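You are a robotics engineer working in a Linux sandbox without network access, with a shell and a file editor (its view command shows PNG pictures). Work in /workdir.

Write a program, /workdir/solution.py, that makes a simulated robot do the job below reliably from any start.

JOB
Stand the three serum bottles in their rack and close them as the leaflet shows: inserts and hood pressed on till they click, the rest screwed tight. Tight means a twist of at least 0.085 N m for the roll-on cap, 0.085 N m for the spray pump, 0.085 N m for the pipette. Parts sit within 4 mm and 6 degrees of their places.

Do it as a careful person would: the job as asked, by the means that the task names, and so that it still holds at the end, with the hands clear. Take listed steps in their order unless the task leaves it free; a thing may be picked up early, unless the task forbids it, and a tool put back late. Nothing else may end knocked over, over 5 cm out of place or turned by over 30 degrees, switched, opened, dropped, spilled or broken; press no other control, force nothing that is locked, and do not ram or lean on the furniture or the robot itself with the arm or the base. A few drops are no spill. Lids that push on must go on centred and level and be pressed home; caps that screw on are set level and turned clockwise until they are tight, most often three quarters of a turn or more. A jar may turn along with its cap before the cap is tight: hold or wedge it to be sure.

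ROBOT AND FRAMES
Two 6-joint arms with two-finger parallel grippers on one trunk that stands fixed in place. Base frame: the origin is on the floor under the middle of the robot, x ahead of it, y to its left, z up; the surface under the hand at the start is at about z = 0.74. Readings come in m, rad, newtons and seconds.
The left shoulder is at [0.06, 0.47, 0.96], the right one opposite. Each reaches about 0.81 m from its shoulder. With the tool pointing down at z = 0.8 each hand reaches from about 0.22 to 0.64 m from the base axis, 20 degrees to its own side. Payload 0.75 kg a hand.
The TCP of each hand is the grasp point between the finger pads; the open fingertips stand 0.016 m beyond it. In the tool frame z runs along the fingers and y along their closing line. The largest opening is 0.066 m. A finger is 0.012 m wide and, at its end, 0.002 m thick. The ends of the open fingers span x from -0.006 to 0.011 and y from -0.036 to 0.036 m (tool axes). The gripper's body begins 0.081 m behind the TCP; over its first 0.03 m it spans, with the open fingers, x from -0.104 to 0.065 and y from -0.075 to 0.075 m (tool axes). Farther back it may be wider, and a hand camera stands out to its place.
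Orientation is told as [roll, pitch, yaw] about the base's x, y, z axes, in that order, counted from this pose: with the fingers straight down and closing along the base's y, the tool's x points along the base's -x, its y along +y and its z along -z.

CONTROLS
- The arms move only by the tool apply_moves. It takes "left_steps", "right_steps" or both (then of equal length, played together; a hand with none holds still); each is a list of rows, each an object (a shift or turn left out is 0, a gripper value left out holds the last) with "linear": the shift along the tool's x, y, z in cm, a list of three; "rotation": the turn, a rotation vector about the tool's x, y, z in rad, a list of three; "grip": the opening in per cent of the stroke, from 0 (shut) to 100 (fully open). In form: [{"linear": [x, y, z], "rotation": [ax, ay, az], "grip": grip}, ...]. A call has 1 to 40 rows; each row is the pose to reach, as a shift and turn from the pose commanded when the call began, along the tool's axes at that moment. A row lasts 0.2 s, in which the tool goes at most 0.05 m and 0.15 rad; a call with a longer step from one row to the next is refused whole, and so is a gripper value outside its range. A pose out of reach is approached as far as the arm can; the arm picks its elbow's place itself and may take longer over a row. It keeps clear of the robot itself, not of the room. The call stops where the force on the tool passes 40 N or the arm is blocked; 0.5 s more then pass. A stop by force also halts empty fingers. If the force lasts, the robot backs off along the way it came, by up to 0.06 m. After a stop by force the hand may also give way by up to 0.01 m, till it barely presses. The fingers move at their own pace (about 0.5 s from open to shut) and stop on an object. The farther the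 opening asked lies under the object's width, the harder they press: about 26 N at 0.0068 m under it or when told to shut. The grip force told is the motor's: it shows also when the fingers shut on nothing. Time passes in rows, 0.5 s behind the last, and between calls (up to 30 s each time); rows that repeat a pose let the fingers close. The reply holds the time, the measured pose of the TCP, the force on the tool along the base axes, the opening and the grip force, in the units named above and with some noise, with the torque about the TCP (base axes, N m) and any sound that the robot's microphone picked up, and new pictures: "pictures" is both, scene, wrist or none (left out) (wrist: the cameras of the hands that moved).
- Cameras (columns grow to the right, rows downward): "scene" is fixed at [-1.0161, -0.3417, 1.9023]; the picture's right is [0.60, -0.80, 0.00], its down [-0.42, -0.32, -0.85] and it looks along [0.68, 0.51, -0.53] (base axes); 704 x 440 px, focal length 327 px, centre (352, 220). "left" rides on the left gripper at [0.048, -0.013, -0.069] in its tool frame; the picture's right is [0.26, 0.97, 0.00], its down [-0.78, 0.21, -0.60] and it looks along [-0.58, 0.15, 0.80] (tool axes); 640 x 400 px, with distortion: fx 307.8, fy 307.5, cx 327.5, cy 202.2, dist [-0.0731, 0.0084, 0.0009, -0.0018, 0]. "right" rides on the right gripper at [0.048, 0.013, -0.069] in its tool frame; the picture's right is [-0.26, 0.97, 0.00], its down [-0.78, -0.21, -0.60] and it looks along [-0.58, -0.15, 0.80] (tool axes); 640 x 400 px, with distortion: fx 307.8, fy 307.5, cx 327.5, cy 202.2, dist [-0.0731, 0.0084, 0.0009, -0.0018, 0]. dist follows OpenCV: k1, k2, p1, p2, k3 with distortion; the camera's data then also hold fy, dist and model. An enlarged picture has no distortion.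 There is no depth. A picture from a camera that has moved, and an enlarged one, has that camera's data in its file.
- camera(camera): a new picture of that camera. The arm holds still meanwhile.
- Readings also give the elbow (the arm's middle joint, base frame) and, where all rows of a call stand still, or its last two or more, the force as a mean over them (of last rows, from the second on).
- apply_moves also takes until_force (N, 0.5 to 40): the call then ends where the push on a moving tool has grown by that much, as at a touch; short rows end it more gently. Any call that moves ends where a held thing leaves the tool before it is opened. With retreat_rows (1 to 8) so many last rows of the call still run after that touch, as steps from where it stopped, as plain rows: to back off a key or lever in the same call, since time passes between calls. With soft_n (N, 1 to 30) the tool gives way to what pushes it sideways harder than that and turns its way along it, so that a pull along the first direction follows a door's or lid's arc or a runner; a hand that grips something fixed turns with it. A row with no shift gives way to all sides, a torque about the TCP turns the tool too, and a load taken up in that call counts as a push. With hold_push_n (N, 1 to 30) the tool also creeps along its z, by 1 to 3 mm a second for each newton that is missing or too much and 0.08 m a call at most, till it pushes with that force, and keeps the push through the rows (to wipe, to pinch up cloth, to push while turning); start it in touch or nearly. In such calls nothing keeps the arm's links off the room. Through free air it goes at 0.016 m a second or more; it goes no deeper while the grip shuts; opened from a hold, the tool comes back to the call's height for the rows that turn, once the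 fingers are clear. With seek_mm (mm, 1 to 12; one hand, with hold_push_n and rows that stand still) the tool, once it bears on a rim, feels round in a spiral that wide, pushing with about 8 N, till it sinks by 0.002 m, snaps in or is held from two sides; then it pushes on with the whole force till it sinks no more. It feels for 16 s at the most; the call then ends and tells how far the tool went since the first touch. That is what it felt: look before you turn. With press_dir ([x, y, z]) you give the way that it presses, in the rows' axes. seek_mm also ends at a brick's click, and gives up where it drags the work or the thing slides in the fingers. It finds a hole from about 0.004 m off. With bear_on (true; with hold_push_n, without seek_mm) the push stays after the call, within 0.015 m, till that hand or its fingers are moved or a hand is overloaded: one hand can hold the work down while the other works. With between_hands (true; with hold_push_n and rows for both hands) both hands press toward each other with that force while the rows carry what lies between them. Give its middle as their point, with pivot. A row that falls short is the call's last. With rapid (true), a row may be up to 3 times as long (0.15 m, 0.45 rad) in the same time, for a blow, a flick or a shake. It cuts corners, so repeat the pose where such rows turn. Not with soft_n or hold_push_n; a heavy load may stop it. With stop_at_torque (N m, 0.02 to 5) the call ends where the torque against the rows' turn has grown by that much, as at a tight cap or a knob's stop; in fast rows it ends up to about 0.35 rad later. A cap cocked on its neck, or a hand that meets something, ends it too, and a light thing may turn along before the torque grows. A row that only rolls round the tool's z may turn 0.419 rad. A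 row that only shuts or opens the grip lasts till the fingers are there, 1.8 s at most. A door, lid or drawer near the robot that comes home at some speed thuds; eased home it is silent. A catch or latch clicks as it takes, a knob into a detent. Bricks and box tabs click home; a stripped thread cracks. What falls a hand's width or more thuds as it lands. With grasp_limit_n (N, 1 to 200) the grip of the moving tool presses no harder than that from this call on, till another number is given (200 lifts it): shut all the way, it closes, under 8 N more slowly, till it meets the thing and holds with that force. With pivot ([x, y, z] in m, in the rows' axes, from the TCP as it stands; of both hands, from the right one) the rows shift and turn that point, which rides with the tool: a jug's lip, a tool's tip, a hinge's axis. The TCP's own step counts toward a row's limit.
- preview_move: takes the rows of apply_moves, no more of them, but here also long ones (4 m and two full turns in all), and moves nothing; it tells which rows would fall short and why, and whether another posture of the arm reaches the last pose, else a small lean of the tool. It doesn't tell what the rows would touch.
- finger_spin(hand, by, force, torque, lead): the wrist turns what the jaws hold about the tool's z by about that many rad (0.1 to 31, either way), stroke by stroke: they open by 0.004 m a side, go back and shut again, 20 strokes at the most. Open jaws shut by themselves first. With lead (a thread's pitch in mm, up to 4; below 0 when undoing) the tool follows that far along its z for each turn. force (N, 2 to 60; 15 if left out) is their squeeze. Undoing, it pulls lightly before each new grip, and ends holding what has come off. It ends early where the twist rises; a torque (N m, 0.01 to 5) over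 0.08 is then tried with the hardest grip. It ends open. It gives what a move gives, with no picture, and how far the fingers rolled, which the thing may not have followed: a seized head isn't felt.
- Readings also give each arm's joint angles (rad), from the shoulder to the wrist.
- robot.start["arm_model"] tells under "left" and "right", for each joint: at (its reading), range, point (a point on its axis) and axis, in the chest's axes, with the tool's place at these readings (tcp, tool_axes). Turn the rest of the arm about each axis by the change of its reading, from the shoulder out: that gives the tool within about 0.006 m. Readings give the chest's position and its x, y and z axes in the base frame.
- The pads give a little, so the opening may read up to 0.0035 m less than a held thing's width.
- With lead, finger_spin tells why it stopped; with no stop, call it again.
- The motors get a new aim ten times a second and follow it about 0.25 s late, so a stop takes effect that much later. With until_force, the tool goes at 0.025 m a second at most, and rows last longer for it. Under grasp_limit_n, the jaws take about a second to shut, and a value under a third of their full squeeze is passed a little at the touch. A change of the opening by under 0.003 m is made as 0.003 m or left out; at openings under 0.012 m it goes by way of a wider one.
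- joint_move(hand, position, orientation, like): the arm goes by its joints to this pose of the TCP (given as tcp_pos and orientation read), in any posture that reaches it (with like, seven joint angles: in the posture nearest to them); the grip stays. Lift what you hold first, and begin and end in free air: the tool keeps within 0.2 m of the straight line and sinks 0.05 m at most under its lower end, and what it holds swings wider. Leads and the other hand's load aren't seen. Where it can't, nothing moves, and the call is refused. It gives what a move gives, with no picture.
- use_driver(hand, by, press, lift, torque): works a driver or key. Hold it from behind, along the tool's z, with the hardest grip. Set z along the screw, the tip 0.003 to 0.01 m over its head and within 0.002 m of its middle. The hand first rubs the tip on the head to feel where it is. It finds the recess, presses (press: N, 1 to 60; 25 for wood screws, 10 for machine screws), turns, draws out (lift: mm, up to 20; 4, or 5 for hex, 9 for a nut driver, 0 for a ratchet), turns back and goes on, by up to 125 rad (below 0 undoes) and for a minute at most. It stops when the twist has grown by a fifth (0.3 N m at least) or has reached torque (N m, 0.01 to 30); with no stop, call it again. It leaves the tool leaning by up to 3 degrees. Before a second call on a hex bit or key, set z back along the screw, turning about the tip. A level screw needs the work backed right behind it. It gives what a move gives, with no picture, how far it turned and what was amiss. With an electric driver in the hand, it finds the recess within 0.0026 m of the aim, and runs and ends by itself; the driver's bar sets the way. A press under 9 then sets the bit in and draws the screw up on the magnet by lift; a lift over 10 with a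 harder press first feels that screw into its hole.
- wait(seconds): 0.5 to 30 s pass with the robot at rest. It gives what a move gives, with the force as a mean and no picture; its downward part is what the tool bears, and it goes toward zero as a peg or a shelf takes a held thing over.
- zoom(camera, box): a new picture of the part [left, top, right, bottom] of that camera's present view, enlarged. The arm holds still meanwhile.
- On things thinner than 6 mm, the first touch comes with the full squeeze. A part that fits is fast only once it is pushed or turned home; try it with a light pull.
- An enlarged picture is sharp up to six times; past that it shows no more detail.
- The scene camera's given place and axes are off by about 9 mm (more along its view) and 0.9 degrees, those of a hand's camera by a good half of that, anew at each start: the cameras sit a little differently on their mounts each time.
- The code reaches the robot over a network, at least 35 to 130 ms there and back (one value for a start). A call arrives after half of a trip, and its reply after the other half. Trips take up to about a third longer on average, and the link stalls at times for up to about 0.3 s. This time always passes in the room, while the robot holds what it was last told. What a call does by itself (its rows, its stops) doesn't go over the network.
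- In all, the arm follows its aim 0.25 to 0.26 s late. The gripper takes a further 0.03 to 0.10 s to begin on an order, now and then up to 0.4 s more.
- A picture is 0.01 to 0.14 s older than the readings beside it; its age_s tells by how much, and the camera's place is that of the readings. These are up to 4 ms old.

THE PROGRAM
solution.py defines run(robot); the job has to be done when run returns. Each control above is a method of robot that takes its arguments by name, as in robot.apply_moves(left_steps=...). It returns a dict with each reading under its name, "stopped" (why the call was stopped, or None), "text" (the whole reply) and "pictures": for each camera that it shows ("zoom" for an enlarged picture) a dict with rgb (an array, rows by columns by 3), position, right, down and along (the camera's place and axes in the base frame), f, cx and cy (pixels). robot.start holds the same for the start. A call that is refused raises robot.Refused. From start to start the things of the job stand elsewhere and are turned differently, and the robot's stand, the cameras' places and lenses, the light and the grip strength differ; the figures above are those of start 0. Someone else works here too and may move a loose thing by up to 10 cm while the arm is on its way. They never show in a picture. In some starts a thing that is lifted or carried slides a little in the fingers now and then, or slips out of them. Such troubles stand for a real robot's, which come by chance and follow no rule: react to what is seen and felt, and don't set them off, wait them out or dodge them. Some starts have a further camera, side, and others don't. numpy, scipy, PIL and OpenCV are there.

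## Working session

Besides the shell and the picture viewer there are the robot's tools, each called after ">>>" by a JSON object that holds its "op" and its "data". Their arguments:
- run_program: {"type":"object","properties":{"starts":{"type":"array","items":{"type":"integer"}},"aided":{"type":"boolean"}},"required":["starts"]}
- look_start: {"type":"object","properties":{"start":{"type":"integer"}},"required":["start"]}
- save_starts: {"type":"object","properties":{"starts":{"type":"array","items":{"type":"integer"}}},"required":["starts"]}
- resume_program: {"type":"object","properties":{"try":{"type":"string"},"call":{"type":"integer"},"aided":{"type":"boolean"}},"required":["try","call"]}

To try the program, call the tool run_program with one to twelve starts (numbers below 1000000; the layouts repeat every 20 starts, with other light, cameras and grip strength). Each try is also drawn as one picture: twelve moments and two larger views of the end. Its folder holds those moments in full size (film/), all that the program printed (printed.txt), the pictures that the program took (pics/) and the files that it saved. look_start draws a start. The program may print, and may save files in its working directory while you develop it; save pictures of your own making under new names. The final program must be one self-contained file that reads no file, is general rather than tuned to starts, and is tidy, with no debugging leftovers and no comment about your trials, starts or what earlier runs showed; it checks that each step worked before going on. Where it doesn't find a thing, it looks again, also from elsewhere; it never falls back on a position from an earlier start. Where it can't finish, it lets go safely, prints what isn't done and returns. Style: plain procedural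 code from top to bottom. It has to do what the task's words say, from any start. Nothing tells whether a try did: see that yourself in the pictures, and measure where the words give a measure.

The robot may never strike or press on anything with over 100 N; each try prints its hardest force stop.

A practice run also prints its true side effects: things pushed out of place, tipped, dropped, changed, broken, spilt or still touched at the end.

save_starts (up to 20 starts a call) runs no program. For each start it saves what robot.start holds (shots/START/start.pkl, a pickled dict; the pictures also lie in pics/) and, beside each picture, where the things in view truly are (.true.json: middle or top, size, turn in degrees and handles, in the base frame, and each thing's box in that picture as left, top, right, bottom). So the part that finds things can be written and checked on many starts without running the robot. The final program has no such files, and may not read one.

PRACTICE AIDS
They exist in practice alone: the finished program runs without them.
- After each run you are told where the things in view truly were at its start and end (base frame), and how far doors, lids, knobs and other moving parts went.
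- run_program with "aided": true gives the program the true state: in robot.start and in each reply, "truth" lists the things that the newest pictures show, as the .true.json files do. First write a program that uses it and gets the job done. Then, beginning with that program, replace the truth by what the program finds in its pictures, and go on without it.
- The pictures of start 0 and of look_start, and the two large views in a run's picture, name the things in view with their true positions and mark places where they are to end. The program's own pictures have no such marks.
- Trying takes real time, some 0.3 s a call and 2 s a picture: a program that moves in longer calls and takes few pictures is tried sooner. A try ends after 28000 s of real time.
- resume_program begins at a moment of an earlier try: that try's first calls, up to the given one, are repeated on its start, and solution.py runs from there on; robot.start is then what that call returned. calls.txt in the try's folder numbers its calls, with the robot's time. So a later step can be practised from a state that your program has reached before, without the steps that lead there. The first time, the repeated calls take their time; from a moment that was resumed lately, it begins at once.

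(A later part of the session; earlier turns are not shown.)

```bash
cd /workdir; cat src/h_close.py; cat dev/k8.py; cat dev/S.py
```

```text
# ------------------------------------------------------ pressing and screwing

LEANS = np.radians([0, -10, 10, -16, 16, -22, 22, -28, 28, -34, 34, -40, 40])
PRESS_OPENING = {'roller': 0.0, 'wiper': 0.012, 'hood': 0.006}
BALL_RADIUS = 0.005
PITCH = 0.003
TIGHT = 0.2   # N m; the 0.085 asked for, with room for the friction in the wrist


def come_to(hand, name, hold, clear):
    """Brings the empty hand down to just above this pose in the frame of a part on its bottle."""
    travel(hand, reach(hand, shifted(THINGS[name] @ hold, UP * (clear + 0.02))))
    for height in (clear + 0.008, 0.004):
        if not refit_stack(look(hand), stack(name)):
            locate_rack(hand)
            raise Trouble('the %s was not where it had been' % name)
        slide(hand, shifted(THINGS[name] @ hold, UP * height))


def press(name):
    """Presses a part home with the fingertips, harder and harder until it clicks; gives the hand."""
    maps, top, options = maps_without(*stack(name)), UP * SHAPES[name]['height'], []
    for lean in LEANS:
        turn = rot_y(lean) @ TOOL_DOWN
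        if name == 'roller':
            hold = frame(turn, top - UP * BALL_RADIUS - turn @ [3.2 * MM, 0, 0.016 + BALL_RADIUS])
        else:
            hold = frame(turn, top - turn @ [(3.2 - 5.4 * np.sign(lean)) * MM, 0, 0.016])
        options += [(*best_stance(hand, name, THINGS[name], hold, maps, 0.025), hand, hold) for hand in HANDS]
    if not ranked(options):
        raise Trouble('the %s cannot be reached to press it' % name)
    _, pose, hand, hold = ranked(options)[0]
    hold = inverse(THINGS[name]) @ pose @ hold
    take_turn(hand)
    set_fingers(hand, PRESS_OPENING[name])
    come_to(hand, name, hold, 0.005)
    settle(hand, shifted(THINGS[name] @ hold, UP * 0.004), FINGERTIP)
    lower(hand, shifted(THINGS[name] @ hold, -UP * 0.005), 1)
    touch, correction = true_tool(hand), np.zeros(3)
    outward = unit((touch[:3, 3] - ARM[hand]['shoulder']) * [1, 1, 0])
    for push in range(8, 39, 3):
        drift = carry(true_tool(hand), FINGERTIP) - carry(touch, FINGERTIP)
        correction = np.clip(correction - 0.5 * drift * [1, 1, 0], -0.005, 0.005)
        aim = reach(hand, shifted(touch, correction))
        if 'snap' in LINK['heard'] or aim is None or np.linalg.norm(drift) > 0.007:
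            break
        if follow(hand, [aim], push=push, aside=0.4 * push * (touch[:3, 2] @ outward) * outward)['stopped']:
            break
    note('pressed', name, hand, np.degrees(angle(hold[:3, 2], -UP)), push, LINK['heard'].strip(), truth(name))
    relax(hand)
    slide(hand, shifted(THINGS[name] @ hold, UP * 0.025))
    return hand


def plan_strokes(name):
    """The hand that is to screw a part on, its grasp, and the spins at which a stroke begins and ends."""
    heights, fingers = obstacles(stack(name)), finger_points(opening_for(name))
    spins = -np.arange(0, 3 * np.pi, 0.1)
    for lean in LEANS:
        turn = rot_y(lean) @ TOOL_DOWN
        hold = frame(turn, UP * (HOLDS[name][0] + 1) * MM - turn @ [3 * MM * (lean != 0), 0, 0.016 - PAD_DEPTH])
        tools = [home(name) @ frame(rot_z(spin)) @ hold for spin in spins]
        clear = headroom(tools, heights, fingers) > 0
        options = []
        for hand in HANDS:
            costs = np.full(len(spins), np.inf)
            for k in np.flatnonzero(clear):
                q = reach(hand, tools[k], 0.08)
                if q is not None and reach(hand, shifted(tools[k], UP * 0.06), 0.03) is not None:
                    costs[k] = strain(hand, q)
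            options += [(costs[k:k + count].max() - 0.1 * count, hand, hold, spins[k], spins[k + count - 1])
                        for count in ((11, 16) if lean else (11, 16, 22, 34)) for k in range(len(spins) - count)]
        if ranked(options):
            return ranked(options)[0][1:]
    raise Trouble('the %s cannot be reached to screw it on' % name)


def screw(name):
    """Turns a part clockwise about its own axis, stroke by stroke, until it is tight; gives the hand.

    A light grip slips before the twist can do harm. Where the part resists, and once it is nearly down,
    a firm one goes on in small steps and tries how tight it is.
    """
    hand, hold, first, last = plan_strokes(name)
    arm, lean = ARM[hand], angle(hold[:3, 2], -UP)
    note('strokes', name, hand, np.degrees(lean), first - last)
    take_turn(hand)
    set_fingers(hand, opening_for(name))
    come_to(hand, name, frame(rot_z(first)) @ hold, SHAPES[name]['height'] - HOLDS[name][0] * MM - 0.006)
    loose, turned = THINGS[name][2, 3] - home(name)[2, 3], 0.0
    WORLD['screwed'].add(name)

    def tool_at(spin):
        return shifted(home(name), UP * max(loose - PITCH * turned / (2 * np.pi), 0)) @ frame(rot_z(spin)) @ hold

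    def swing(begin, end, **options):
        path = [reach(hand, tool_at(spin)) for spin in np.linspace(begin, end, 2 + int(abs(end - begin) / 0.12))[1:]]
        if any(q is None for q in path) or follow(hand, path, **options)['stopped']:
            raise Trouble('the hand could not turn about the %s' % name)
        return STIFFNESS[5] * (arm['command'][5] - arm['q'][5] - arm['sag'][5]) / np.cos(lean)

    def stroke(squeeze, end, step, enough, readings):
        nonlocal turned
        settle(hand, tool_at(first), carry(inverse(hold), UP * HOLDS[name][0] * MM), 0.9 * MM, 5)
        set_fingers(hand, 0, grasp_limit_n=squeeze)
        if abs(arm['width'] - HOLDS[name][2] * MM) > 3 * MM:
            raise Trouble('the fingers missed the %s' % name)
        spins, twists = np.linspace(first, end, 2 + int((first - end) / step - 0.5)), [0] * readings
        width = arm['width']
        for before, spin in zip(spins, spins[1:]):
            turned += before - spin
            twists.append(swing(before, spin, push=3))
            if np.mean(twists[-readings:]) > enough or arm['width'] < width - 1.5 * MM:
                break
        note('stroke', turned, ' '.join('%.0f' % (t * 100) for t in twists[readings:]), truth(name, hand), truth(BOTTLE_OF[name])[-9:])
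        relax(hand)
        set_fingers(hand, opening_for(name))
        swing(spin, first)
        return np.mean(twists[-readings:]) > enough

    while turned < 8 * np.pi:
        free = 2 * np.pi * loose / PITCH - 0.3 - turned
        due = free < 0.2 or stroke(12, max(last, first - free), 0.4, 0.11 + 0.15 * np.tan(lean), 1)
        if due and stroke(26, first - 0.8, 0.025, TIGHT + 0.1 * np.tan(lean), 3):
            slide(hand, shifted(tool_at(first), UP * 0.045))
            return hand
    raise Trouble('the %s does not get tight' % name)


# ------------------------------------------------------------------ the job

def do_step(name):
    """Puts one thing in its place, makes it fast, and checks that it is."""
    if rack_shift(THINGS['rack']) > 1.3 * MM:
        locate_rack(nearer_hand(middle_of('rack')))
    if name not in THINGS and name in WORLD['last_seen'] and over_home(name, WORLD['last_seen'][name]):
        THINGS[name] = home(name)   # it may have dropped into its place
        WORLD['placed'].append(name)
    if name in WORLD['placed']:
        hand = nearer_hand(middle_of(name))
        take_turn(hand)
    else:
        hand = fetch(name)
        set_on(hand)
    check_seat(hand, name)
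    if name in PRESS_OPENING:
        if 'snap' not in LINK['heard']:
            press(name)
        if 'snap' not in LINK['heard']:
            raise Trouble('the %s has not clicked' % name)
    elif name not in BOTTLES and check_seat(screw(name), name) > 3 * MM:
        raise Trouble('the %s is tight but not down' % name)
    THINGS[name] = home(name)
    LINK['heard'] = ''


def free_hands():
    """Puts down what is held, and draws the hands back from whatever they were doing."""
    for hand, arm in ARM.items():
        if arm['command'] is None:
            anchor(hand)
        if np.abs(arm['q'] - parked(hand)).max() > 0.1:
            relax(hand)
            tool = true_tool(hand)
            if arm['held']:
                way_out = shifted(tool, UP * lift_for(arm['held'], tool @ arm['grip']))
            else:
                set_fingers(hand, min(arm['width'] + 0.012, STROKE))
                way_out = backed_off(tool, APPROACH)
            if tool[2, 3] < WORLD['table'] + 0.2 and reach(hand, way_out) is not None:
                slide(hand, way_out)
            if arm['held']:
                lay_down(hand)


def persist(tries, action, *arguments):
    """Tries an action until it works, freeing the hands after each mishap; tells whether it did."""
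    for attempt in range(tries):
        try:
            if attempt:
                free_hands()
            action(*arguments)
            return True
        except Exception as trouble:
            print('%s.' % str(trouble).capitalize())
            note('TROUBLE', trouble, '' if isinstance(trouble, Trouble) else 'BUG ' + traceback.format_exc()[-1200:])
    return False


def withdraw():
    free_hands()
    for hand in HANDS:
        take_turn(hand)


def run(robot):
    connect(robot)
    to_do = list(ORDER)
    if persist(3, take_stock):
        persist(3, make_way)
        while to_do and persist(8, do_step, to_do[0]):
            to_do.pop(0)
    persist(3, withdraw)
    print('Not done: ' + ', '.join(to_do) if to_do else 'All three bottles stand closed in the rack.')
# Monte Carlo: small parts in every rest pose near where they lie; follow fetch's plan
from S import *
import sys,time,collections
rng=np.random.default_rng(int(sys.argv[1])); C=collections.Counter(); L=load(36,84); offline(L)
for st in (57,58,73,80,81,83,85,86,87):
  for name in sys.argv[2].split(','):
    load_state(sorted(glob.glob(rundir(36,st)+'/st_%s_*'%name),key=lambda f:int(f.split('_')[-1][:-4]))[0]); WORLD['heights']=carved_heights()
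    THINGS0={k:v for k,v in pickle.load(open(sorted(glob.glob(rundir(36,st)+'/st_%s_*'%name),key=lambda f:int(f.split('_')[-1][:-4]))[0],'rb'))['THINGS'].items()}
    THINGS.clear(); THINGS.update(THINGS0)
    if name not in THINGS: continue
    p0=middle_of(name)[:2]; del THINGS[name]
    for tilt in [90,*SLANTS.get(name,())]+([0,180] if name in('cap','hood','wiper') else [0] if name=='roller' else []):
        room=room_on_table(obstacles((),0)[0])
        while True:
            pose=resting(name,rot_z(rng.uniform(0,6.3))@rot_y(np.radians(tilt)),*(p0+rng.normal(size=2)*0.045))
            if room[cells_of(carry(pose,SOLIDS[name]))].min()>0: break
        THINGS[name]=pose; res=''
        for relays in range(5):
            pose=THINGS[name]
            cost,hand,hold=best_plan(name,pose,finishes_for(name,pose),maps_without(name))
            if cost>(2.6 if is_lying(pose) else 1.7)+1.3*relays:
                up=pose[2,2]>0.7; whole,h,g,place=best_relay(name,carriers_for(name,65 if up else 180)[:8],up)
                if whole<cost-0.4: THINGS[name]=place; res+='r'; continue
            if hand: res+='D'; break
            try: h,start,shift=plan_shove(name); THINGS[name]=shifted(pose,shift); res+='s'
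            except Trouble: res+='X'; break
        if res[-1]!='D': print(st,name,tilt,res,middle_of(name)*1000,pose[:3,2])
        C[name,tilt,res]+=1; del THINGS[name]
print(sorted(C.items()))
import glob,pickle
for _f in sorted(glob.glob('/workdir/src/[a-y]_*.py')): exec(compile(open(_f).read(),_f,'exec'))
exec(open('/workdir/dev/logger.py').read())
from L import load,img,mont
np.set_printoptions(precision=2,suppress=True,linewidth=200)
NAMES={'bottle rack':'rack','lemon serum bottle':'lemon','rose serum bottle':'rose','turmeric serum bottle':'turmeric','roller ball':'roller','roll-on cap':'cap','spray pump':'pump','pump hood':'hood','neck wiper':'wiper','pipette':'pipette'}
def rundir(run,start='*'): return glob.glob(f'/workdir/runs/{int(run):03d}_start{start}')[0]
def offline(L):
    class R: pass
    r=R(); r.start=dict(L[0][3])
    if 'arm_model' not in r.start: r.start.update({k:v for k,v in load(6,6)[0][3].items() if k in('arm_model',)})
    connect(r)
def state_at(L,i):
    st=L[i][4]; ARM.update({h:dict(a) for h,a in st['arm'].items()}); THINGS.clear(); THINGS.update(st['things']); WORLD['table']=st['table']
def pic_of(L,i,h=None):
    j=i
    while 'right_tcp_pos' not in L[j][3]: j-=1
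    take_readings(L[j][3]); ps=L[i][3]['pictures']
    h=h or L[i][2].get('camera') or list(ps)[0]
    p=dict(ps.get('zoom') or ps[h]); p['rgb']=img(p)[:,:,::-1]
    P=develop(h,p); P['i']=i; return P
def bgr(P): return np.ascontiguousarray((P['image'][:,:,::-1]//16).astype(np.uint8))
def dots(o,px,col=(0,0,255),r=5):
    for p in px:
        if abs(p).max()<5000: cv2.circle(o,tuple((p*8).round().astype(int).tolist()),r,col,-1,cv2.LINE_AA,3)
PAL=np.array([(0,120,0),(230,230,230),(0,0,0),(0,230,255),(200,120,255),(20,70,140),(255,80,0),(128,128,0),(80,80,80)],np.uint8)
def showmap(h):
    v=cv2.applyColorMap(np.clip(h/0.15*255,0,255).astype(np.uint8),cv2.COLORMAP_JET); v[h==0]=0
    return np.ascontiguousarray(v[80:420,60:270].transpose(1,0,2)[::-1,::-1])
def crop(P,cam,pose,name,half=None,size=260,draw=True):
    sh=SHAPES[name]; C=inverse(cam)@pose; c=carry(C,[0,0,sh['height']/2]); px=project(P,c)
    half=(half or max(0.022,sh['height']*0.7))*P['lens'][0,0]/c[2]; k=size/2/half
    o=cv2.warpAffine(bgr(P),np.array([[k,0,size/2-k*px[0]],[0,k,size/2-k*px[1]]]),(size,size),flags=cv2.INTER_CUBIC)
    if draw: dots(o,(project(P,carry(C,shape_edges(sh,inverse(C)[:3,3])[0]))-px)*k+size/2,r=6)
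    return o
def scat(series,w=300,h=230,title='',line=False):
    o=np.full((h,w,3),255,np.uint8); xs=np.concatenate([np.ravel(s[0]) for s in series]); ys=np.concatenate([np.ravel(s[1]) for s in series])
    x0,x1,y0,y1=xs.min(),xs.max()+1e-9,ys.min(),ys.max()+1e-9
    f=lambda x,y:(int(8+(x-x0)/(x1-x0)*(w-16)),int(h-16-(y-y0)/(y1-y0)*(h-36)))
    cv2.line(o,f(0,y0),f(0,y1),(200,200,200)); cv2.line(o,f(x0,0),f(x1,0),(200,200,200))
    for s,c in zip(series,[(200,0,0),(0,0,220),(0,150,0),(0,140,220),(160,0,160),(0,0,0)]*9):
        p=[f(x,y) for x,y in zip(s[0],s[1])]
        for a in p: cv2.circle(o,a,2,c,-1)
        if line: cv2.polylines(o,[np.array(p)],False,c)
    cv2.putText(o,'%s x[%.3g,%.3g] y[%.3g,%.3g]'%(title,x0,x1,y0,y1),(3,12),0,0.38,(0,0,0),1); cv2.rectangle(o,(0,0),(w-1,h-1),(0,0,0))
    return o
exec(open('/workdir/dev/xp.py').read())
def restore(run,st,name='st'):
    L=load(run,st); offline(L); load_state(rundir(run,st)+'/'+name+'.pkl'); return L
def all_pics(L,upto=None,frm=1):
    return [pic_of(L,i) for i in range(frm,upto or len(L)) if L[i][0]=='apply_moves' and L[i][3]['pictures']]
def truths(L,upto=None):
    T={}
    for l in L[:upto]:
        for t in l[3].get('truth') or []:
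            if t['name'] in NAMES: T[NAMES[t['name']]]=t
    return T
```

```bash
cd /workdir; cat src/c_motion.py; cat src/e_find.py
```

```text
# -------------------------------------------------------- what is in the way

MAP_CORNER, MAP_STEP, MAP_SIZE = np.array([0.0, -0.9]), 0.003, (330, 600)
MAP_LEVELS = np.arange(0.004, 0.3, 0.008)
MAP_CELLS = np.dstack(np.meshgrid(np.arange(MAP_SIZE[0]), np.arange(MAP_SIZE[1]))) * MAP_STEP + MAP_CORNER


def disc(radius):
    size = 2 * int(round(radius / MAP_STEP)) + 1
    return cv2.getStructuringElement(cv2.MORPH_ELLIPSE, (size, size))


def carve(picture):
    """Marks as empty all the space through which this picture shows bare table."""
    labels = colours(picture)
    light = cv2.GaussianBlur(tints(picture)[..., 2], (0, 0), 1.0)
    slope = np.hypot(*np.gradient(light))
    table = (labels == TABLE) & (slope < 0.012 + 2.5 * np.median(slope[labels == TABLE][::7]))
    table = cv2.morphologyEx(table.astype(np.uint8), cv2.MORPH_OPEN, cv2.getStructuringElement(cv2.MORPH_ELLIPSE, (9, 9)))
    _, patches, sizes, _ = cv2.connectedComponentsWithStats(table)
    table = cv2.erode(table * (sizes[patches, cv2.CC_STAT_AREA] > 1500), np.ones((3, 3), np.uint8))
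    for empty, level in zip(WORLD['empty'], MAP_LEVELS):
        empty |= from_above(picture, table, np.r_[MAP_CORNER, WORLD['table'] + level], MAP_STEP, MAP_SIZE, 0)


def carved_heights():
    """How high things may stand at each cell; what hides the table's far side is taken to lean back."""
    empty = WORLD['empty']
    clear = np.minimum.reduce([empty[k:len(empty) - 3 + k] for k in range(4)]) > 0
    heights = np.where(clear.any(axis=0), MAP_LEVELS[clear.argmax(axis=0)], MAP_LEVELS[-1])
    heights[heights == MAP_LEVELS[0]] = 0
    heights = cv2.morphologyEx(heights, cv2.MORPH_OPEN, np.ones((3, 3), np.uint8))
    bare = cv2.morphologyEx(empty[0], cv2.MORPH_OPEN, disc(0.006))
    _, patches, sizes, _ = cv2.connectedComponentsWithStats(bare)
    bare = (bare > 0) & (sizes[patches, cv2.CC_STAT_AREA] > 1000)
    largest = (patches == 1 + sizes[1:, cv2.CC_STAT_AREA].argmax()).astype(np.uint8)
    table = cv2.fillConvexPoly(largest, cv2.convexHull(cv2.findNonZero(largest)), 1)
    WORLD['top'] = cv2.erode(table, disc(0.003))
    columns = np.arange(MAP_SIZE[0])
    begun = np.maximum.accumulate(cv2.erode(table, disc(0.015)), axis=1) > 0
    last_bare = np.maximum.accumulate(np.where(bare | ~begun, columns, 0), axis=1)
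    leaning = np.where(begun, np.maximum(0.065, 0.015 + 1.7 * MAP_STEP * (columns - last_bare)), 0)
    beside = cv2.dilate(table.max(axis=1, keepdims=True), np.ones((41, 1), np.uint8)) == 0
    at_robot = MAP_CELLS[..., 0] < 0.169
    return np.where(beside | at_robot, MAP_LEVELS[-1], np.minimum(heights, leaning)).astype(np.float32)


def solid_points(shape, spacing=2.5 * MM):
    """Points all over a thing's surface, in its own frame."""
    mesh = shape['mesh']
    mesh = np.concatenate([mesh[:1] * [0, 0, 1], mesh, mesh[-1:] * [0, 0, 1]])
    rings = np.array([a + (b - a) * u for a, b in zip(mesh, mesh[1:])
                      for u in np.linspace(0, 1, 2 + int(np.linalg.norm(b - a, axis=1).max() / spacing))])
    sides = np.roll(rings, 1, axis=1) - rings
    shares = np.linspace(0, 1, 2 + int(np.linalg.norm(sides, axis=2).max() / spacing))
    points = (rings + sides * shares[:, None, None, None]).reshape(-1, 3)
    return points[np.unique(np.round(points / spacing), axis=0, return_index=True)[1]]


SOLIDS = {name: solid_points(shape) for name, shape in SHAPES.items()}


def cells_of(points):
    index = np.clip((points[..., :2] - MAP_CORNER) / MAP_STEP + 0.5, 0, np.array(MAP_SIZE) - 1).astype(int)
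    return index[..., 1], index[..., 0]


def heights_of(names):
    heights = np.zeros(MAP_SIZE[::-1], np.float32)
    for name in names:
        points = carry(THINGS[name], SOLIDS[name])
        np.maximum.at(heights, cells_of(points), points[:, 2] - WORLD['table'])
    return cv2.morphologyEx(heights, cv2.MORPH_CLOSE, np.ones((3, 3), np.uint8))


def obstacles(leave_out=(), margin=0.003):
    """Height maps, grown by the margin for the fingers and by more for the gripper's body."""
    heights = np.maximum(WORLD['heights'], heights_of(name for name in THINGS if name not in leave_out))
    heights = np.where(heights > 0, heights + margin, 0).astype(np.float32)
    return cv2.dilate(heights, disc(margin)), cv2.dilate(heights, disc(margin + 0.006)) + 0.002


def body_points():
    """Points on the gripper's rail, its cameras and the wrist, in the tool frame."""
    outlines = [(75, [(-17, -76), (17, -76), (17, -98), (-17, -98)]),
                (24, [(17, -84), (44, -80), (56, -69), (67, -80), (54, -92), (17, -132), (-76, -138), (-106, -121),
                      (-101, -95), (-60, -108), (-37, -86)]),
                (40, [(-40, -132), (40, -132), (40, -225), (-40, -225)])]
    points = []
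    for half, outline in outlines:
        for a, b in zip(np.array(outline), np.roll(outline, 1, axis=0)):
            points += [(x, y, z) for x, z in np.linspace(a, b, 1 + int(np.linalg.norm(b - a) / 15), endpoint=False)
                       for y in np.linspace(-half, half, 2 + half // 8)]
    return np.array(points) * MM


BODY = body_points()


def finger_points(width):
    points = []
    for z in np.r_[16:-20:-4, -20:-82:-7] * MM:
        low, high, thick = (np.interp(z, FINGER[:, 0], FINGER[:, k]) for k in (1, 2, 3))
        points += [(x, side * (width / 2 + y), z) for side in (-1, 1)
                   for x in np.linspace(low, high, 5) for y in (0, thick / 2, thick)]
    return np.array(points)


def headroom(poses, maps, fingers, body=BODY):
    """How far the gripper stays above the maps at each tool pose; below zero it touches."""
    poses = np.asarray(poses)
    rooms = []
    for heights, points in zip(maps, (fingers, body)):
        placed = points @ poses[:, :3, :3].transpose(0, 2, 1) + poses[:, None, :3, 3]
        rooms.append((placed[..., 2] - WORLD['table'] - heights[cells_of(placed)]).min(axis=1))
    return np.minimum(*rooms)


def hand_points(hand):
    """The fingers and what they hold, in the tool frame."""
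    arm = ARM[hand]
    points = finger_points(arm['width'])
    return np.vstack([points, carry(arm['grip'], SOLIDS[arm['held']][::3])]) if arm['held'] else points


# ------------------------------------------------------------ getting about

CRUISE = 0.08   # the height at which the hand crosses the table, in case a thing has been moved


def comfortable(hand, q, spare=0.0):
    """Whether the joints are in range, the elbow and the wrist well bent, and the trunk well clear."""
    if q is None or not in_range(q) or q[2] < 0.5 + spare or not 0.28 + spare / 2 < q[4] < JOINT_HIGH[4] - spare / 2:
        return False
    wrist = chain(hand, q)[1]
    return wrist[0] > 0.15 and np.hypot(*wrist[:2]) > 0.24 + 0.2 * spare


def overhang(tool):
    """How far the wrist, or the gripper as it turns, comes out over an end of the table, where a wall may stand."""
    ys, radii = carry(tool, [(0, 0, -0.1), (0, 0, -WRIST_TO_TCP)])[:, 1], np.array([0.11, 0.06])
    return max(0, *(WORLD['ends'][0] + radii - ys), *(ys + radii - WORLD['ends'][1]))


def reach(hand, pose, spare=0.0):
    """The joint readings for this true tool pose, with the wrist bent down, or None."""
    options = postures(hand, pose)
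    q = options[0] - ARM[hand]['offset'] if options else None
    return q if comfortable(hand, q, spare) else None


def raised(hand, q, height):
    """Joint readings that bring the tool up by this much, drawing it in as far as need be, else by the shoulder alone."""
    pose = true_tool(hand, q)
    inward = unit((ARM[hand]['shoulder'] - chain(hand, q)[1]) * [1, 1, 0])
    for draw in (0, 0.02, 0.05, 0.1):
        higher = reach(hand, shifted(pose, UP * height + inward * draw))
        if higher is not None:
            return higher
    higher = q - [0, height / np.linalg.norm((pose[:3, 3] - ARM[hand]['shoulder'])[:2]), 0, 0, 0, 0]
    return higher if in_range(higher) else None


def travel(hand, goal, margin=0.012, pace=1.0):
    """Takes the arm to these joint readings by the lowest way that is clear."""
    if goal is None:
        raise Trouble('the %s arm cannot reach there' % hand)
    start, points = ARM[hand]['q'], hand_points(hand)
    wide, tight = obstacles(margin=margin), obstacles(margin=0)
    rises = sorted(((a, b) for a in (0, 0.03, 0.07, 0.12, 0.2) for b in (0, 0.03, 0.07, 0.12, 0.2)), key=sum)
    best = (np.inf, None)
    for first, last in rises:
        stops = [start] + [raised(hand, q, rise) for q, rise in ((start, first), (goal, last)) if rise] + [goal]
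        if any(q is None for q in stops):
            continue
        poses = np.array([true_tool(hand, a + (b - a) * u) for a, b in zip(stops, stops[1:])
                          for u in np.linspace(0, 1, 4 + int(np.abs(b - a).max() / 0.025))])
        moves = [np.linalg.norm(poses[:, :3, 3] - end[:3, 3], axis=1)
                 + 0.1 * np.linalg.norm(poses[:, :3, :3] - end[:3, :3], axis=(1, 2)) for end in poses[[0, -1]]]
        away = np.minimum(*moves)
        room = headroom(poses, tight, points)
        wanted = np.minimum(min(room[0], room[-1]) + 0.3 * away - 0.002, margin)
        lack = max((wanted - room).max(), -headroom(poses, wide, points)[away > 0.05].min(initial=1))
        between = np.minimum(*(np.linalg.norm(poses[:, :2, 3] - end[:2, 3], axis=1) for end in poses[[0, -1]])) > 0.04
        if (poses[between, 2, :3] @ points.T + poses[between, 2, 3:]).min(initial=9) < WORLD['table'] + CRUISE:
            lack = max(lack, 0.001)
        best = min(best, (lack, stops), key=lambda option: option[0])
        if lack <= 0:
            break
    if best[0] > 0.006:
        raise Trouble('there is no clear way for the %s arm' % hand)
    path = [q for a, b in zip(best[1], best[1][1:]) for q in joint_path(hand, a, b, pace)]
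    reply = follow(hand, path)
    if reply['stopped']:
        raise Trouble('the %s arm was stopped on its way: %s' % (hand, reply['stopped']))


def parked(hand):
    return postures(hand, frame(TOOL_DOWN, ARM[hand]['shoulder'] + [0.27, 0.04 * SIDE[hand], 0.13]))[0]


def take_turn(hand):
    """Parks the other arm, so that this one has the table to itself."""
    other = HANDS[1 - HANDS.index(hand)]
    if np.abs(ARM[other]['q'] - parked(other)).max() > 0.1:
        travel(other, parked(other))


def look(hand):
    reply = play(hand, [ARM[hand]['command']], pictures='wrist')
    return develop(hand, reply['pictures'][hand])


def viewpoints(hand, target, distances, margin, lean=0.7, count=500):
    """Clear joint readings from which the hand's camera sees the target above its fingers."""
    chance, mount = WORLD['chance'], ARM[hand]['mount']
    outward = heading(target - ARM[hand]['shoulder'])
    found = []
    for _ in range(count):
        way = chance.uniform(0, 2 * np.pi)
        tilt = lean * np.sqrt(chance.uniform()) * np.array([np.cos(way), np.sin(way), 0])
        turn = rot(tilt) @ rot_z(outward + chance.uniform(-2.4, 2.4)) @ TOOL_DOWN
        ray = unit(np.array([0.06 * -SIDE[hand], -0.3, 1]))
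        place = target - turn @ carry(mount, ray * chance.uniform(*distances))
        q = None if overhang(frame(turn, place)) else reach(hand, frame(turn, place), 0.1)
        if q is not None and abs(q[3]) < 1.3 and (turn @ mount[:3, :3] @ ray)[2] < -np.cos(lean + 0.1):
            found.append(q)
    if not found:
        return []
    rooms = headroom([true_tool(hand, q) for q in found], obstacles(margin=margin), hand_points(hand))
    return [q for q, room in zip(found, rooms) if room > margin]


def most_varied(hand, options, count, features):
    """So many of these joint readings, as unlike as can be, in a short order to visit them."""
    if not options:
        return []
    features = np.array([features(q) for q in options])
    chosen = [int(np.argmin([np.abs(q - ARM[hand]['q']).sum() for q in options]))]
    while len(chosen) < min(count, len(options)):
        chosen.append(int(np.linalg.norm(features[:, None] - features[chosen], axis=2).min(axis=1).argmax()))
    left, tour = [options[k] for k in chosen], [ARM[hand]['q']]
    while left:
        tour.append(left.pop(int(np.argmin([np.abs(q - tour[-1]).sum() for q in left]))))
    return tour[1:]


def pictures_of(hand, target, distances, count, margin=0.015, lean=0.7):
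    """Pictures of a place from several sides."""
    options = viewpoints(hand, target, distances, margin, lean)
    pictures = []
    for q in most_varied(hand, options, count, lambda q: unit(true_camera(hand, q)[:3, 3] - target)):
        travel(hand, q)
        pictures.append(look(hand))
    return pictures


def enlarge(picture, place, radius):
    """An enlarged picture of a place that this picture, the hand's latest, shows."""
    point = carry(inverse(camera_of(picture)), place)
    size = np.array(picture['image'].shape[1::-1])
    half = np.clip(radius * picture['lens'][0, 0] / point[2] / size[1], 1 / 10, 1 / 2) * size
    middle = np.clip(project(picture, point), half, size - half)
    reply = call('zoom', camera=picture['hand'], box=[int(v) for v in (*(middle - half), *(middle + half))])
    return develop(picture['hand'], reply['pictures']['zoom'])


# ---------------------------------------------------------- finding things

HUE_OF = {'lemon': YELLOW, 'rose': PINK, 'turmeric': BROWN, 'roller': PALE, 'wiper': BLUE, 'cap': YELLOW,
          'pump': PALE, 'hood': PINK, 'pipette': BLACK}
VOTE_CORNER, VOTE_STEP, VOTE_SIZE = np.array([0.2, -0.7]), 0.002, (280, 520)
VOTE_LEVELS = np.array([5, 11, 18, 30, 46, 64]) * MM
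LYING, INVERTED = rot_y(np.pi / 2), rot_y(np.pi)
SLANTS = {'roller': (70, 129), 'wiper': (70,), 'pump': (105,), 'pipette': (77, 104)}   # further ways to lie, in degrees


def resting(name, turn, x, y):
    """A thing's pose when it rests on the table, turned so, with its middle over this place."""
    lowest = (SHAPES[name]['mesh'] @ turn[2]).min()
    return frame(turn, np.r_[(x, y) - (turn @ SHAPES[name]['middle'])[:2], WORLD['table'] - lowest])


def middle_of(name, pose=None):
    return carry(THINGS[name] if pose is None else pose, SHAPES[name]['middle'])


def is_lying(pose):
    return abs(pose[2, 2]) < 0.7


def colour_votes(pictures):
    """For each level and colour, the share of the pictures that show that colour at each cell."""
    counts = np.zeros((len(VOTE_LEVELS), UNSEEN + 1, *VOTE_SIZE[::-1]), np.uint8)
    for picture in pictures:
        labels = colours(picture)
        for count, level in zip(counts, VOTE_LEVELS):
            view = from_above(picture, labels, np.r_[VOTE_CORNER, WORLD['table'] + level], VOTE_STEP, VOTE_SIZE, UNSEEN)
            count += view == np.arange(UNSEEN + 1, dtype=np.uint8)[:, None, None]
    return counts[:, :UNSEEN] / np.maximum(len(pictures) - counts[:, UNSEEN:], 2).astype(np.float32)


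def likely_poses(name, votes, upset):
    """Resting poses at which the thing's colour fills its shape and ends at its outline."""
    shape = SHAPES[name]
    turns = [rot_z(a) for a in np.radians(np.arange(0, 90, 10) if name in BOTTLES else [0]) if name not in ('pump', 'pipette')]
    if name not in (*BOTTLES, 'wiper', 'hood') or upset:
        turns += [rot_z(a) @ LYING for a in np.radians(np.arange(0, 360, 12))]
    span = np.arange(-30, 31) * VOTE_STEP
    grid = np.dstack([*np.meshgrid(span, span), np.zeros((61, 61))])
    own = votes[:, HUE_OF[name]]
    filled = own + np.minimum(votes[:, PALE], 2 * own) if name in BOTTLES else own
    covered = np.clip(1 - 3 * votes[:, TABLE], 0, 1)
    found = []
    for turn in turns:
        back = inverse(resting(name, turn, 0, 0))
        points = carry(back, grid + UP * (WORLD['table'] + VOTE_LEVELS)[:, None, None, None])
        depth = np.where(points[..., 2] < shape['glass'], -1, depth_in(shape, points))
        inside, around = depth > 0, (depth < -3 * MM) & (depth > -9 * MM)
        score = sum(cv2.filter2D(full, -1, (a / inside.sum() - 0.5 * b / around.sum()).astype(np.float32))
                    - cv2.filter2D(solid, -1, (0.7 * b / around.sum()).astype(np.float32))
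                    for full, solid, a, b in zip(filled, covered, inside, around) if b.any())
        for _ in range(3):
            row, column = np.unravel_index(score.argmax(), score.shape)
            found.append((score[row, column], resting(name, turn, *(VOTE_CORNER + np.array([column, row]) * VOTE_STEP))))
            score[max(row - 12, 0):row + 13, max(column - 12, 0):column + 13] = -1
    distinct = []
    for score, pose in sorted(found, key=lambda option: -option[0]):
        if score > 0.15 and all(np.linalg.norm(middle_of(name, pose) - middle_of(name, other)) > 0.015
                                or angle(pose[:3, 2], other[:3, 2]) > 0.9 for _, other in distinct):
            distinct.append((score, pose))
    return [(score, pose) for score, pose in distinct[:8] if score > distinct[0][0] - 0.25]


def colour_match(name, pose, picture, sunk=0):
    """The share of the thing, above the height sunk, that shows in its colour; None if the picture doesn't show its place."""
    points = SOLIDS[name][SOLIDS[name][:, 2] > max(SHAPES[name]['glass'], sunk)][::3]
    points = carry(inverse(camera_of(picture)) @ pose, 0.8 * points + 0.2 * points.mean(axis=0))
    pixels = project(picture, points)
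    shows = in_view(picture, points, pixels)
    if shows.mean() < 0.75:
        return None
    labels = value_at(colours(picture), pixels[shows])
    own = np.mean(labels == HUE_OF[name])
    return own + min(own, np.mean(labels == PALE)) * (name in BOTTLES)


def others(*names):
    return [(SHAPES[name], pose) for name, pose in THINGS.items() if name not in names]


def resting_spread(name, pose):
    """How far the pose of a resting thing may be off, along and about its own axes."""
    if is_lying(pose):
        return np.array([0.0015, 0.004, 0.004, 0.25, 0.01, 0])
    return np.array([0.004, 0.004, 0.0015, 0, 0, 0.15 * (name in BOTTLES)])


def fit_resting(name, pose, pictures):
    """Refines the pose of a thing that rests on the table; gives it and the share of edges met."""
    shape = SHAPES[name]
    return fit_pose([(picture, camera_of(picture)) for picture in pictures], lambda eye: shape_edges(shape, eye),
                    pose, resting_spread(name, pose), shape['middle'], bold=(7, 4), screens=others(name))


def inverted(name, pose):
    """A standing thing's pose with its ends changed over."""
    return resting(name, pose[:3, :3] @ INVERTED, *middle_of(name, pose)[:2])


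def poses_around(name, pose):
    """Further poses to start a fit from."""
    if is_lying(pose):
        ways = [resting(name, rot_z(heading(pose[:3, 2]) + turn) @ rot_y(slant), *middle_of(name, pose)[:2])
                for turn in (0, np.pi) for slant in np.radians([90, *SLANTS.get(name, ())])]
        return [shifted(way, way[:3, 2] * [along, along, 0]) for way in ways
                for along in np.array([-0.3, -0.15, 0, 0.15]) * SHAPES[name]['height']]
    if name in BOTTLES:
        return [way @ frame(rot_z(turn)) for way in (pose, inverted(name, pose))
                for turn in np.radians([-36, -18, 0, 18, 36])]
    return [inverted(name, pose)]


def is_part_of_another(name, pose, pictures):
    """Whether a thing in this pose would lie within another, which the pictures show to be there still."""
    return any(np.mean(depth_in(SHAPES[other], carry(inverse(place) @ pose, SOLIDS[name])) > -2 * MM) > 0.22
               and (other in WORLD['placed'] + ['rack'] or fit_resting(other, place, pictures)[1] > 0.47)
               for other, place in THINGS.items() if other != name)


def find(name, pictures, votes, upset=False):
    """The thing's pose as these pictures show it, or None."""
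    candidates = []
    for score, pose in likely_poses(name, votes, upset):
        merits = [(colour_match(name, pose, picture) or 0) / np.linalg.norm(camera_of(picture)[:3, 3] - pose[:3, 3])
                  for picture in pictures]
        chosen = [pictures[k] for k in np.argsort(merits)[::-1][:5] if merits[k] > 0]
        if len(chosen) > 1 and not is_part_of_another(name, pose, chosen):
            candidates.append((score, pose, chosen))
    best = (0, None)
    for thorough in (False, True):
        for score, rough, chosen in candidates[:5 if thorough else None]:
            for start in poses_around(name, rough) if thorough else [rough]:
                pose, share = fit_resting(name, start, chosen)
                if share > 0.52 and score / 2 + share > best[0] and not is_part_of_another(name, pose, chosen):
                    best = (score / 2 + share, pose)
        if best[0] > 0.9:
            break
    return best[1] if best[0] > 0.74 else None


def update_map(pictures):
    """Carves the map with these pictures, and takes the job's own things out of it."""
    for picture in pictures:
        carve(picture)
    WORLD['empty'] |= cv2.dilate((heights_of(THINGS) > 0).astype(np.uint8), disc(0.009))
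    WORLD['heights'] = carved_heights()
    WORLD['ends'] = MAP_CELLS[WORLD['top'] > 0][[0, -1], 1]


def inspect(hand, name, count=3):
    """Measures a resting thing from near by; tells whether it was still there."""
    place, shape = middle_of(name), SHAPES[name]
    wide, near = [], []
    for q in most_varied(hand, viewpoints(hand, place, (0.15, 0.22), 0.015, 0.85), count,
                         lambda q: unit(true_camera(hand, q)[:3, 3] - place)):
        travel(hand, q)
        wide.append(look(hand))
        near.append(enlarge(wide[-1], place, shape['height'] * 0.6 + 0.012))
    pose = THINGS[name]
    for _ in range(2):
        pose, share = max((fit_resting(name, start, near) for start in [pose] + poses_around(name, pose)),
                          key=lambda found: found[1])
    match = max((colour_match(name, pose, picture) or 0 for picture in wide), default=0)
    note('inspect', name, share, match, pose)
    if share > 0.5 and match > 0.25:
        THINGS[name] = pose
    return share > 0.5 and match > 0.25


SURVEY = [np.array([x, y]) for y in (-0.58, -0.44, -0.3, -0.16, -0.02, 0.1, 0.24) for x in (0.35, 0.53, 0.66)]


def nearer_hand(place):
    return 'left' if place[1] > 0.03 else 'right'


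def survey(spots):
    """Pictures of these spots on the table, each from two sides."""
    pictures = []
    for spot in spots:
        take_turn(nearer_hand(spot))
        pictures += pictures_of(nearer_hand(spot), np.r_[spot, WORLD['table'] + 0.01], (0.25, 0.3), 2, 0.03, 0.55)
    return pictures


def forget(name):
    WORLD['last_seen'][name] = middle_of(name)[:2]
    del THINGS[name]


def locate(name):
    """Measures where a loose thing is now; if it has gone, looks for it in widening circles. Tells whether it had."""
    pictures, left = [], SURVEY
    for radius in (0, 0.14, 0.26, 2):
        if name not in THINGS and radius:
            last = WORLD['last_seen'].get(name, np.array([0.45, -0.15]))
            pictures += survey([spot for spot in left if np.linalg.norm(spot - last) < radius])
            left = [spot for spot in left if np.linalg.norm(spot - last) >= radius]
            pose = find(name, pictures, colour_votes(pictures), upset=True)
            if pose is not None:
                THINGS[name] = pose
                update_map(pictures)
        if name in THINGS:
            take_turn(nearer_hand(middle_of(name)))
            if inspect(nearer_hand(middle_of(name)), name):
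                return radius > 0
            forget(name)
    raise Trouble('the %s was not found' % name)


def neighbours(name):
    """The loose things that lie near this one."""
    return [other for other in HUE_OF if other in THINGS and other not in WORLD['placed'] + [name]
            and np.linalg.norm(middle_of(other) - middle_of(name)) < 0.1]


def take_stock():
    """Calibrates the arms, maps the table and finds the things of the job."""
    for hand in HANDS:
        anchor(hand)
    pictures = calibrate(first_look())
    WORLD['empty'][:] = 0
    update_map(pictures)
    closer = survey([spot for spot in SURVEY if -0.5 < spot[1] < 0.2 and spot[0] < 0.6])
    votes = colour_votes(pictures + closer)
    for name in HUE_OF:
        pose = find(name, pictures + closer, votes)
        if pose is not None:
            THINGS[name] = pose
    update_map(closer)
```

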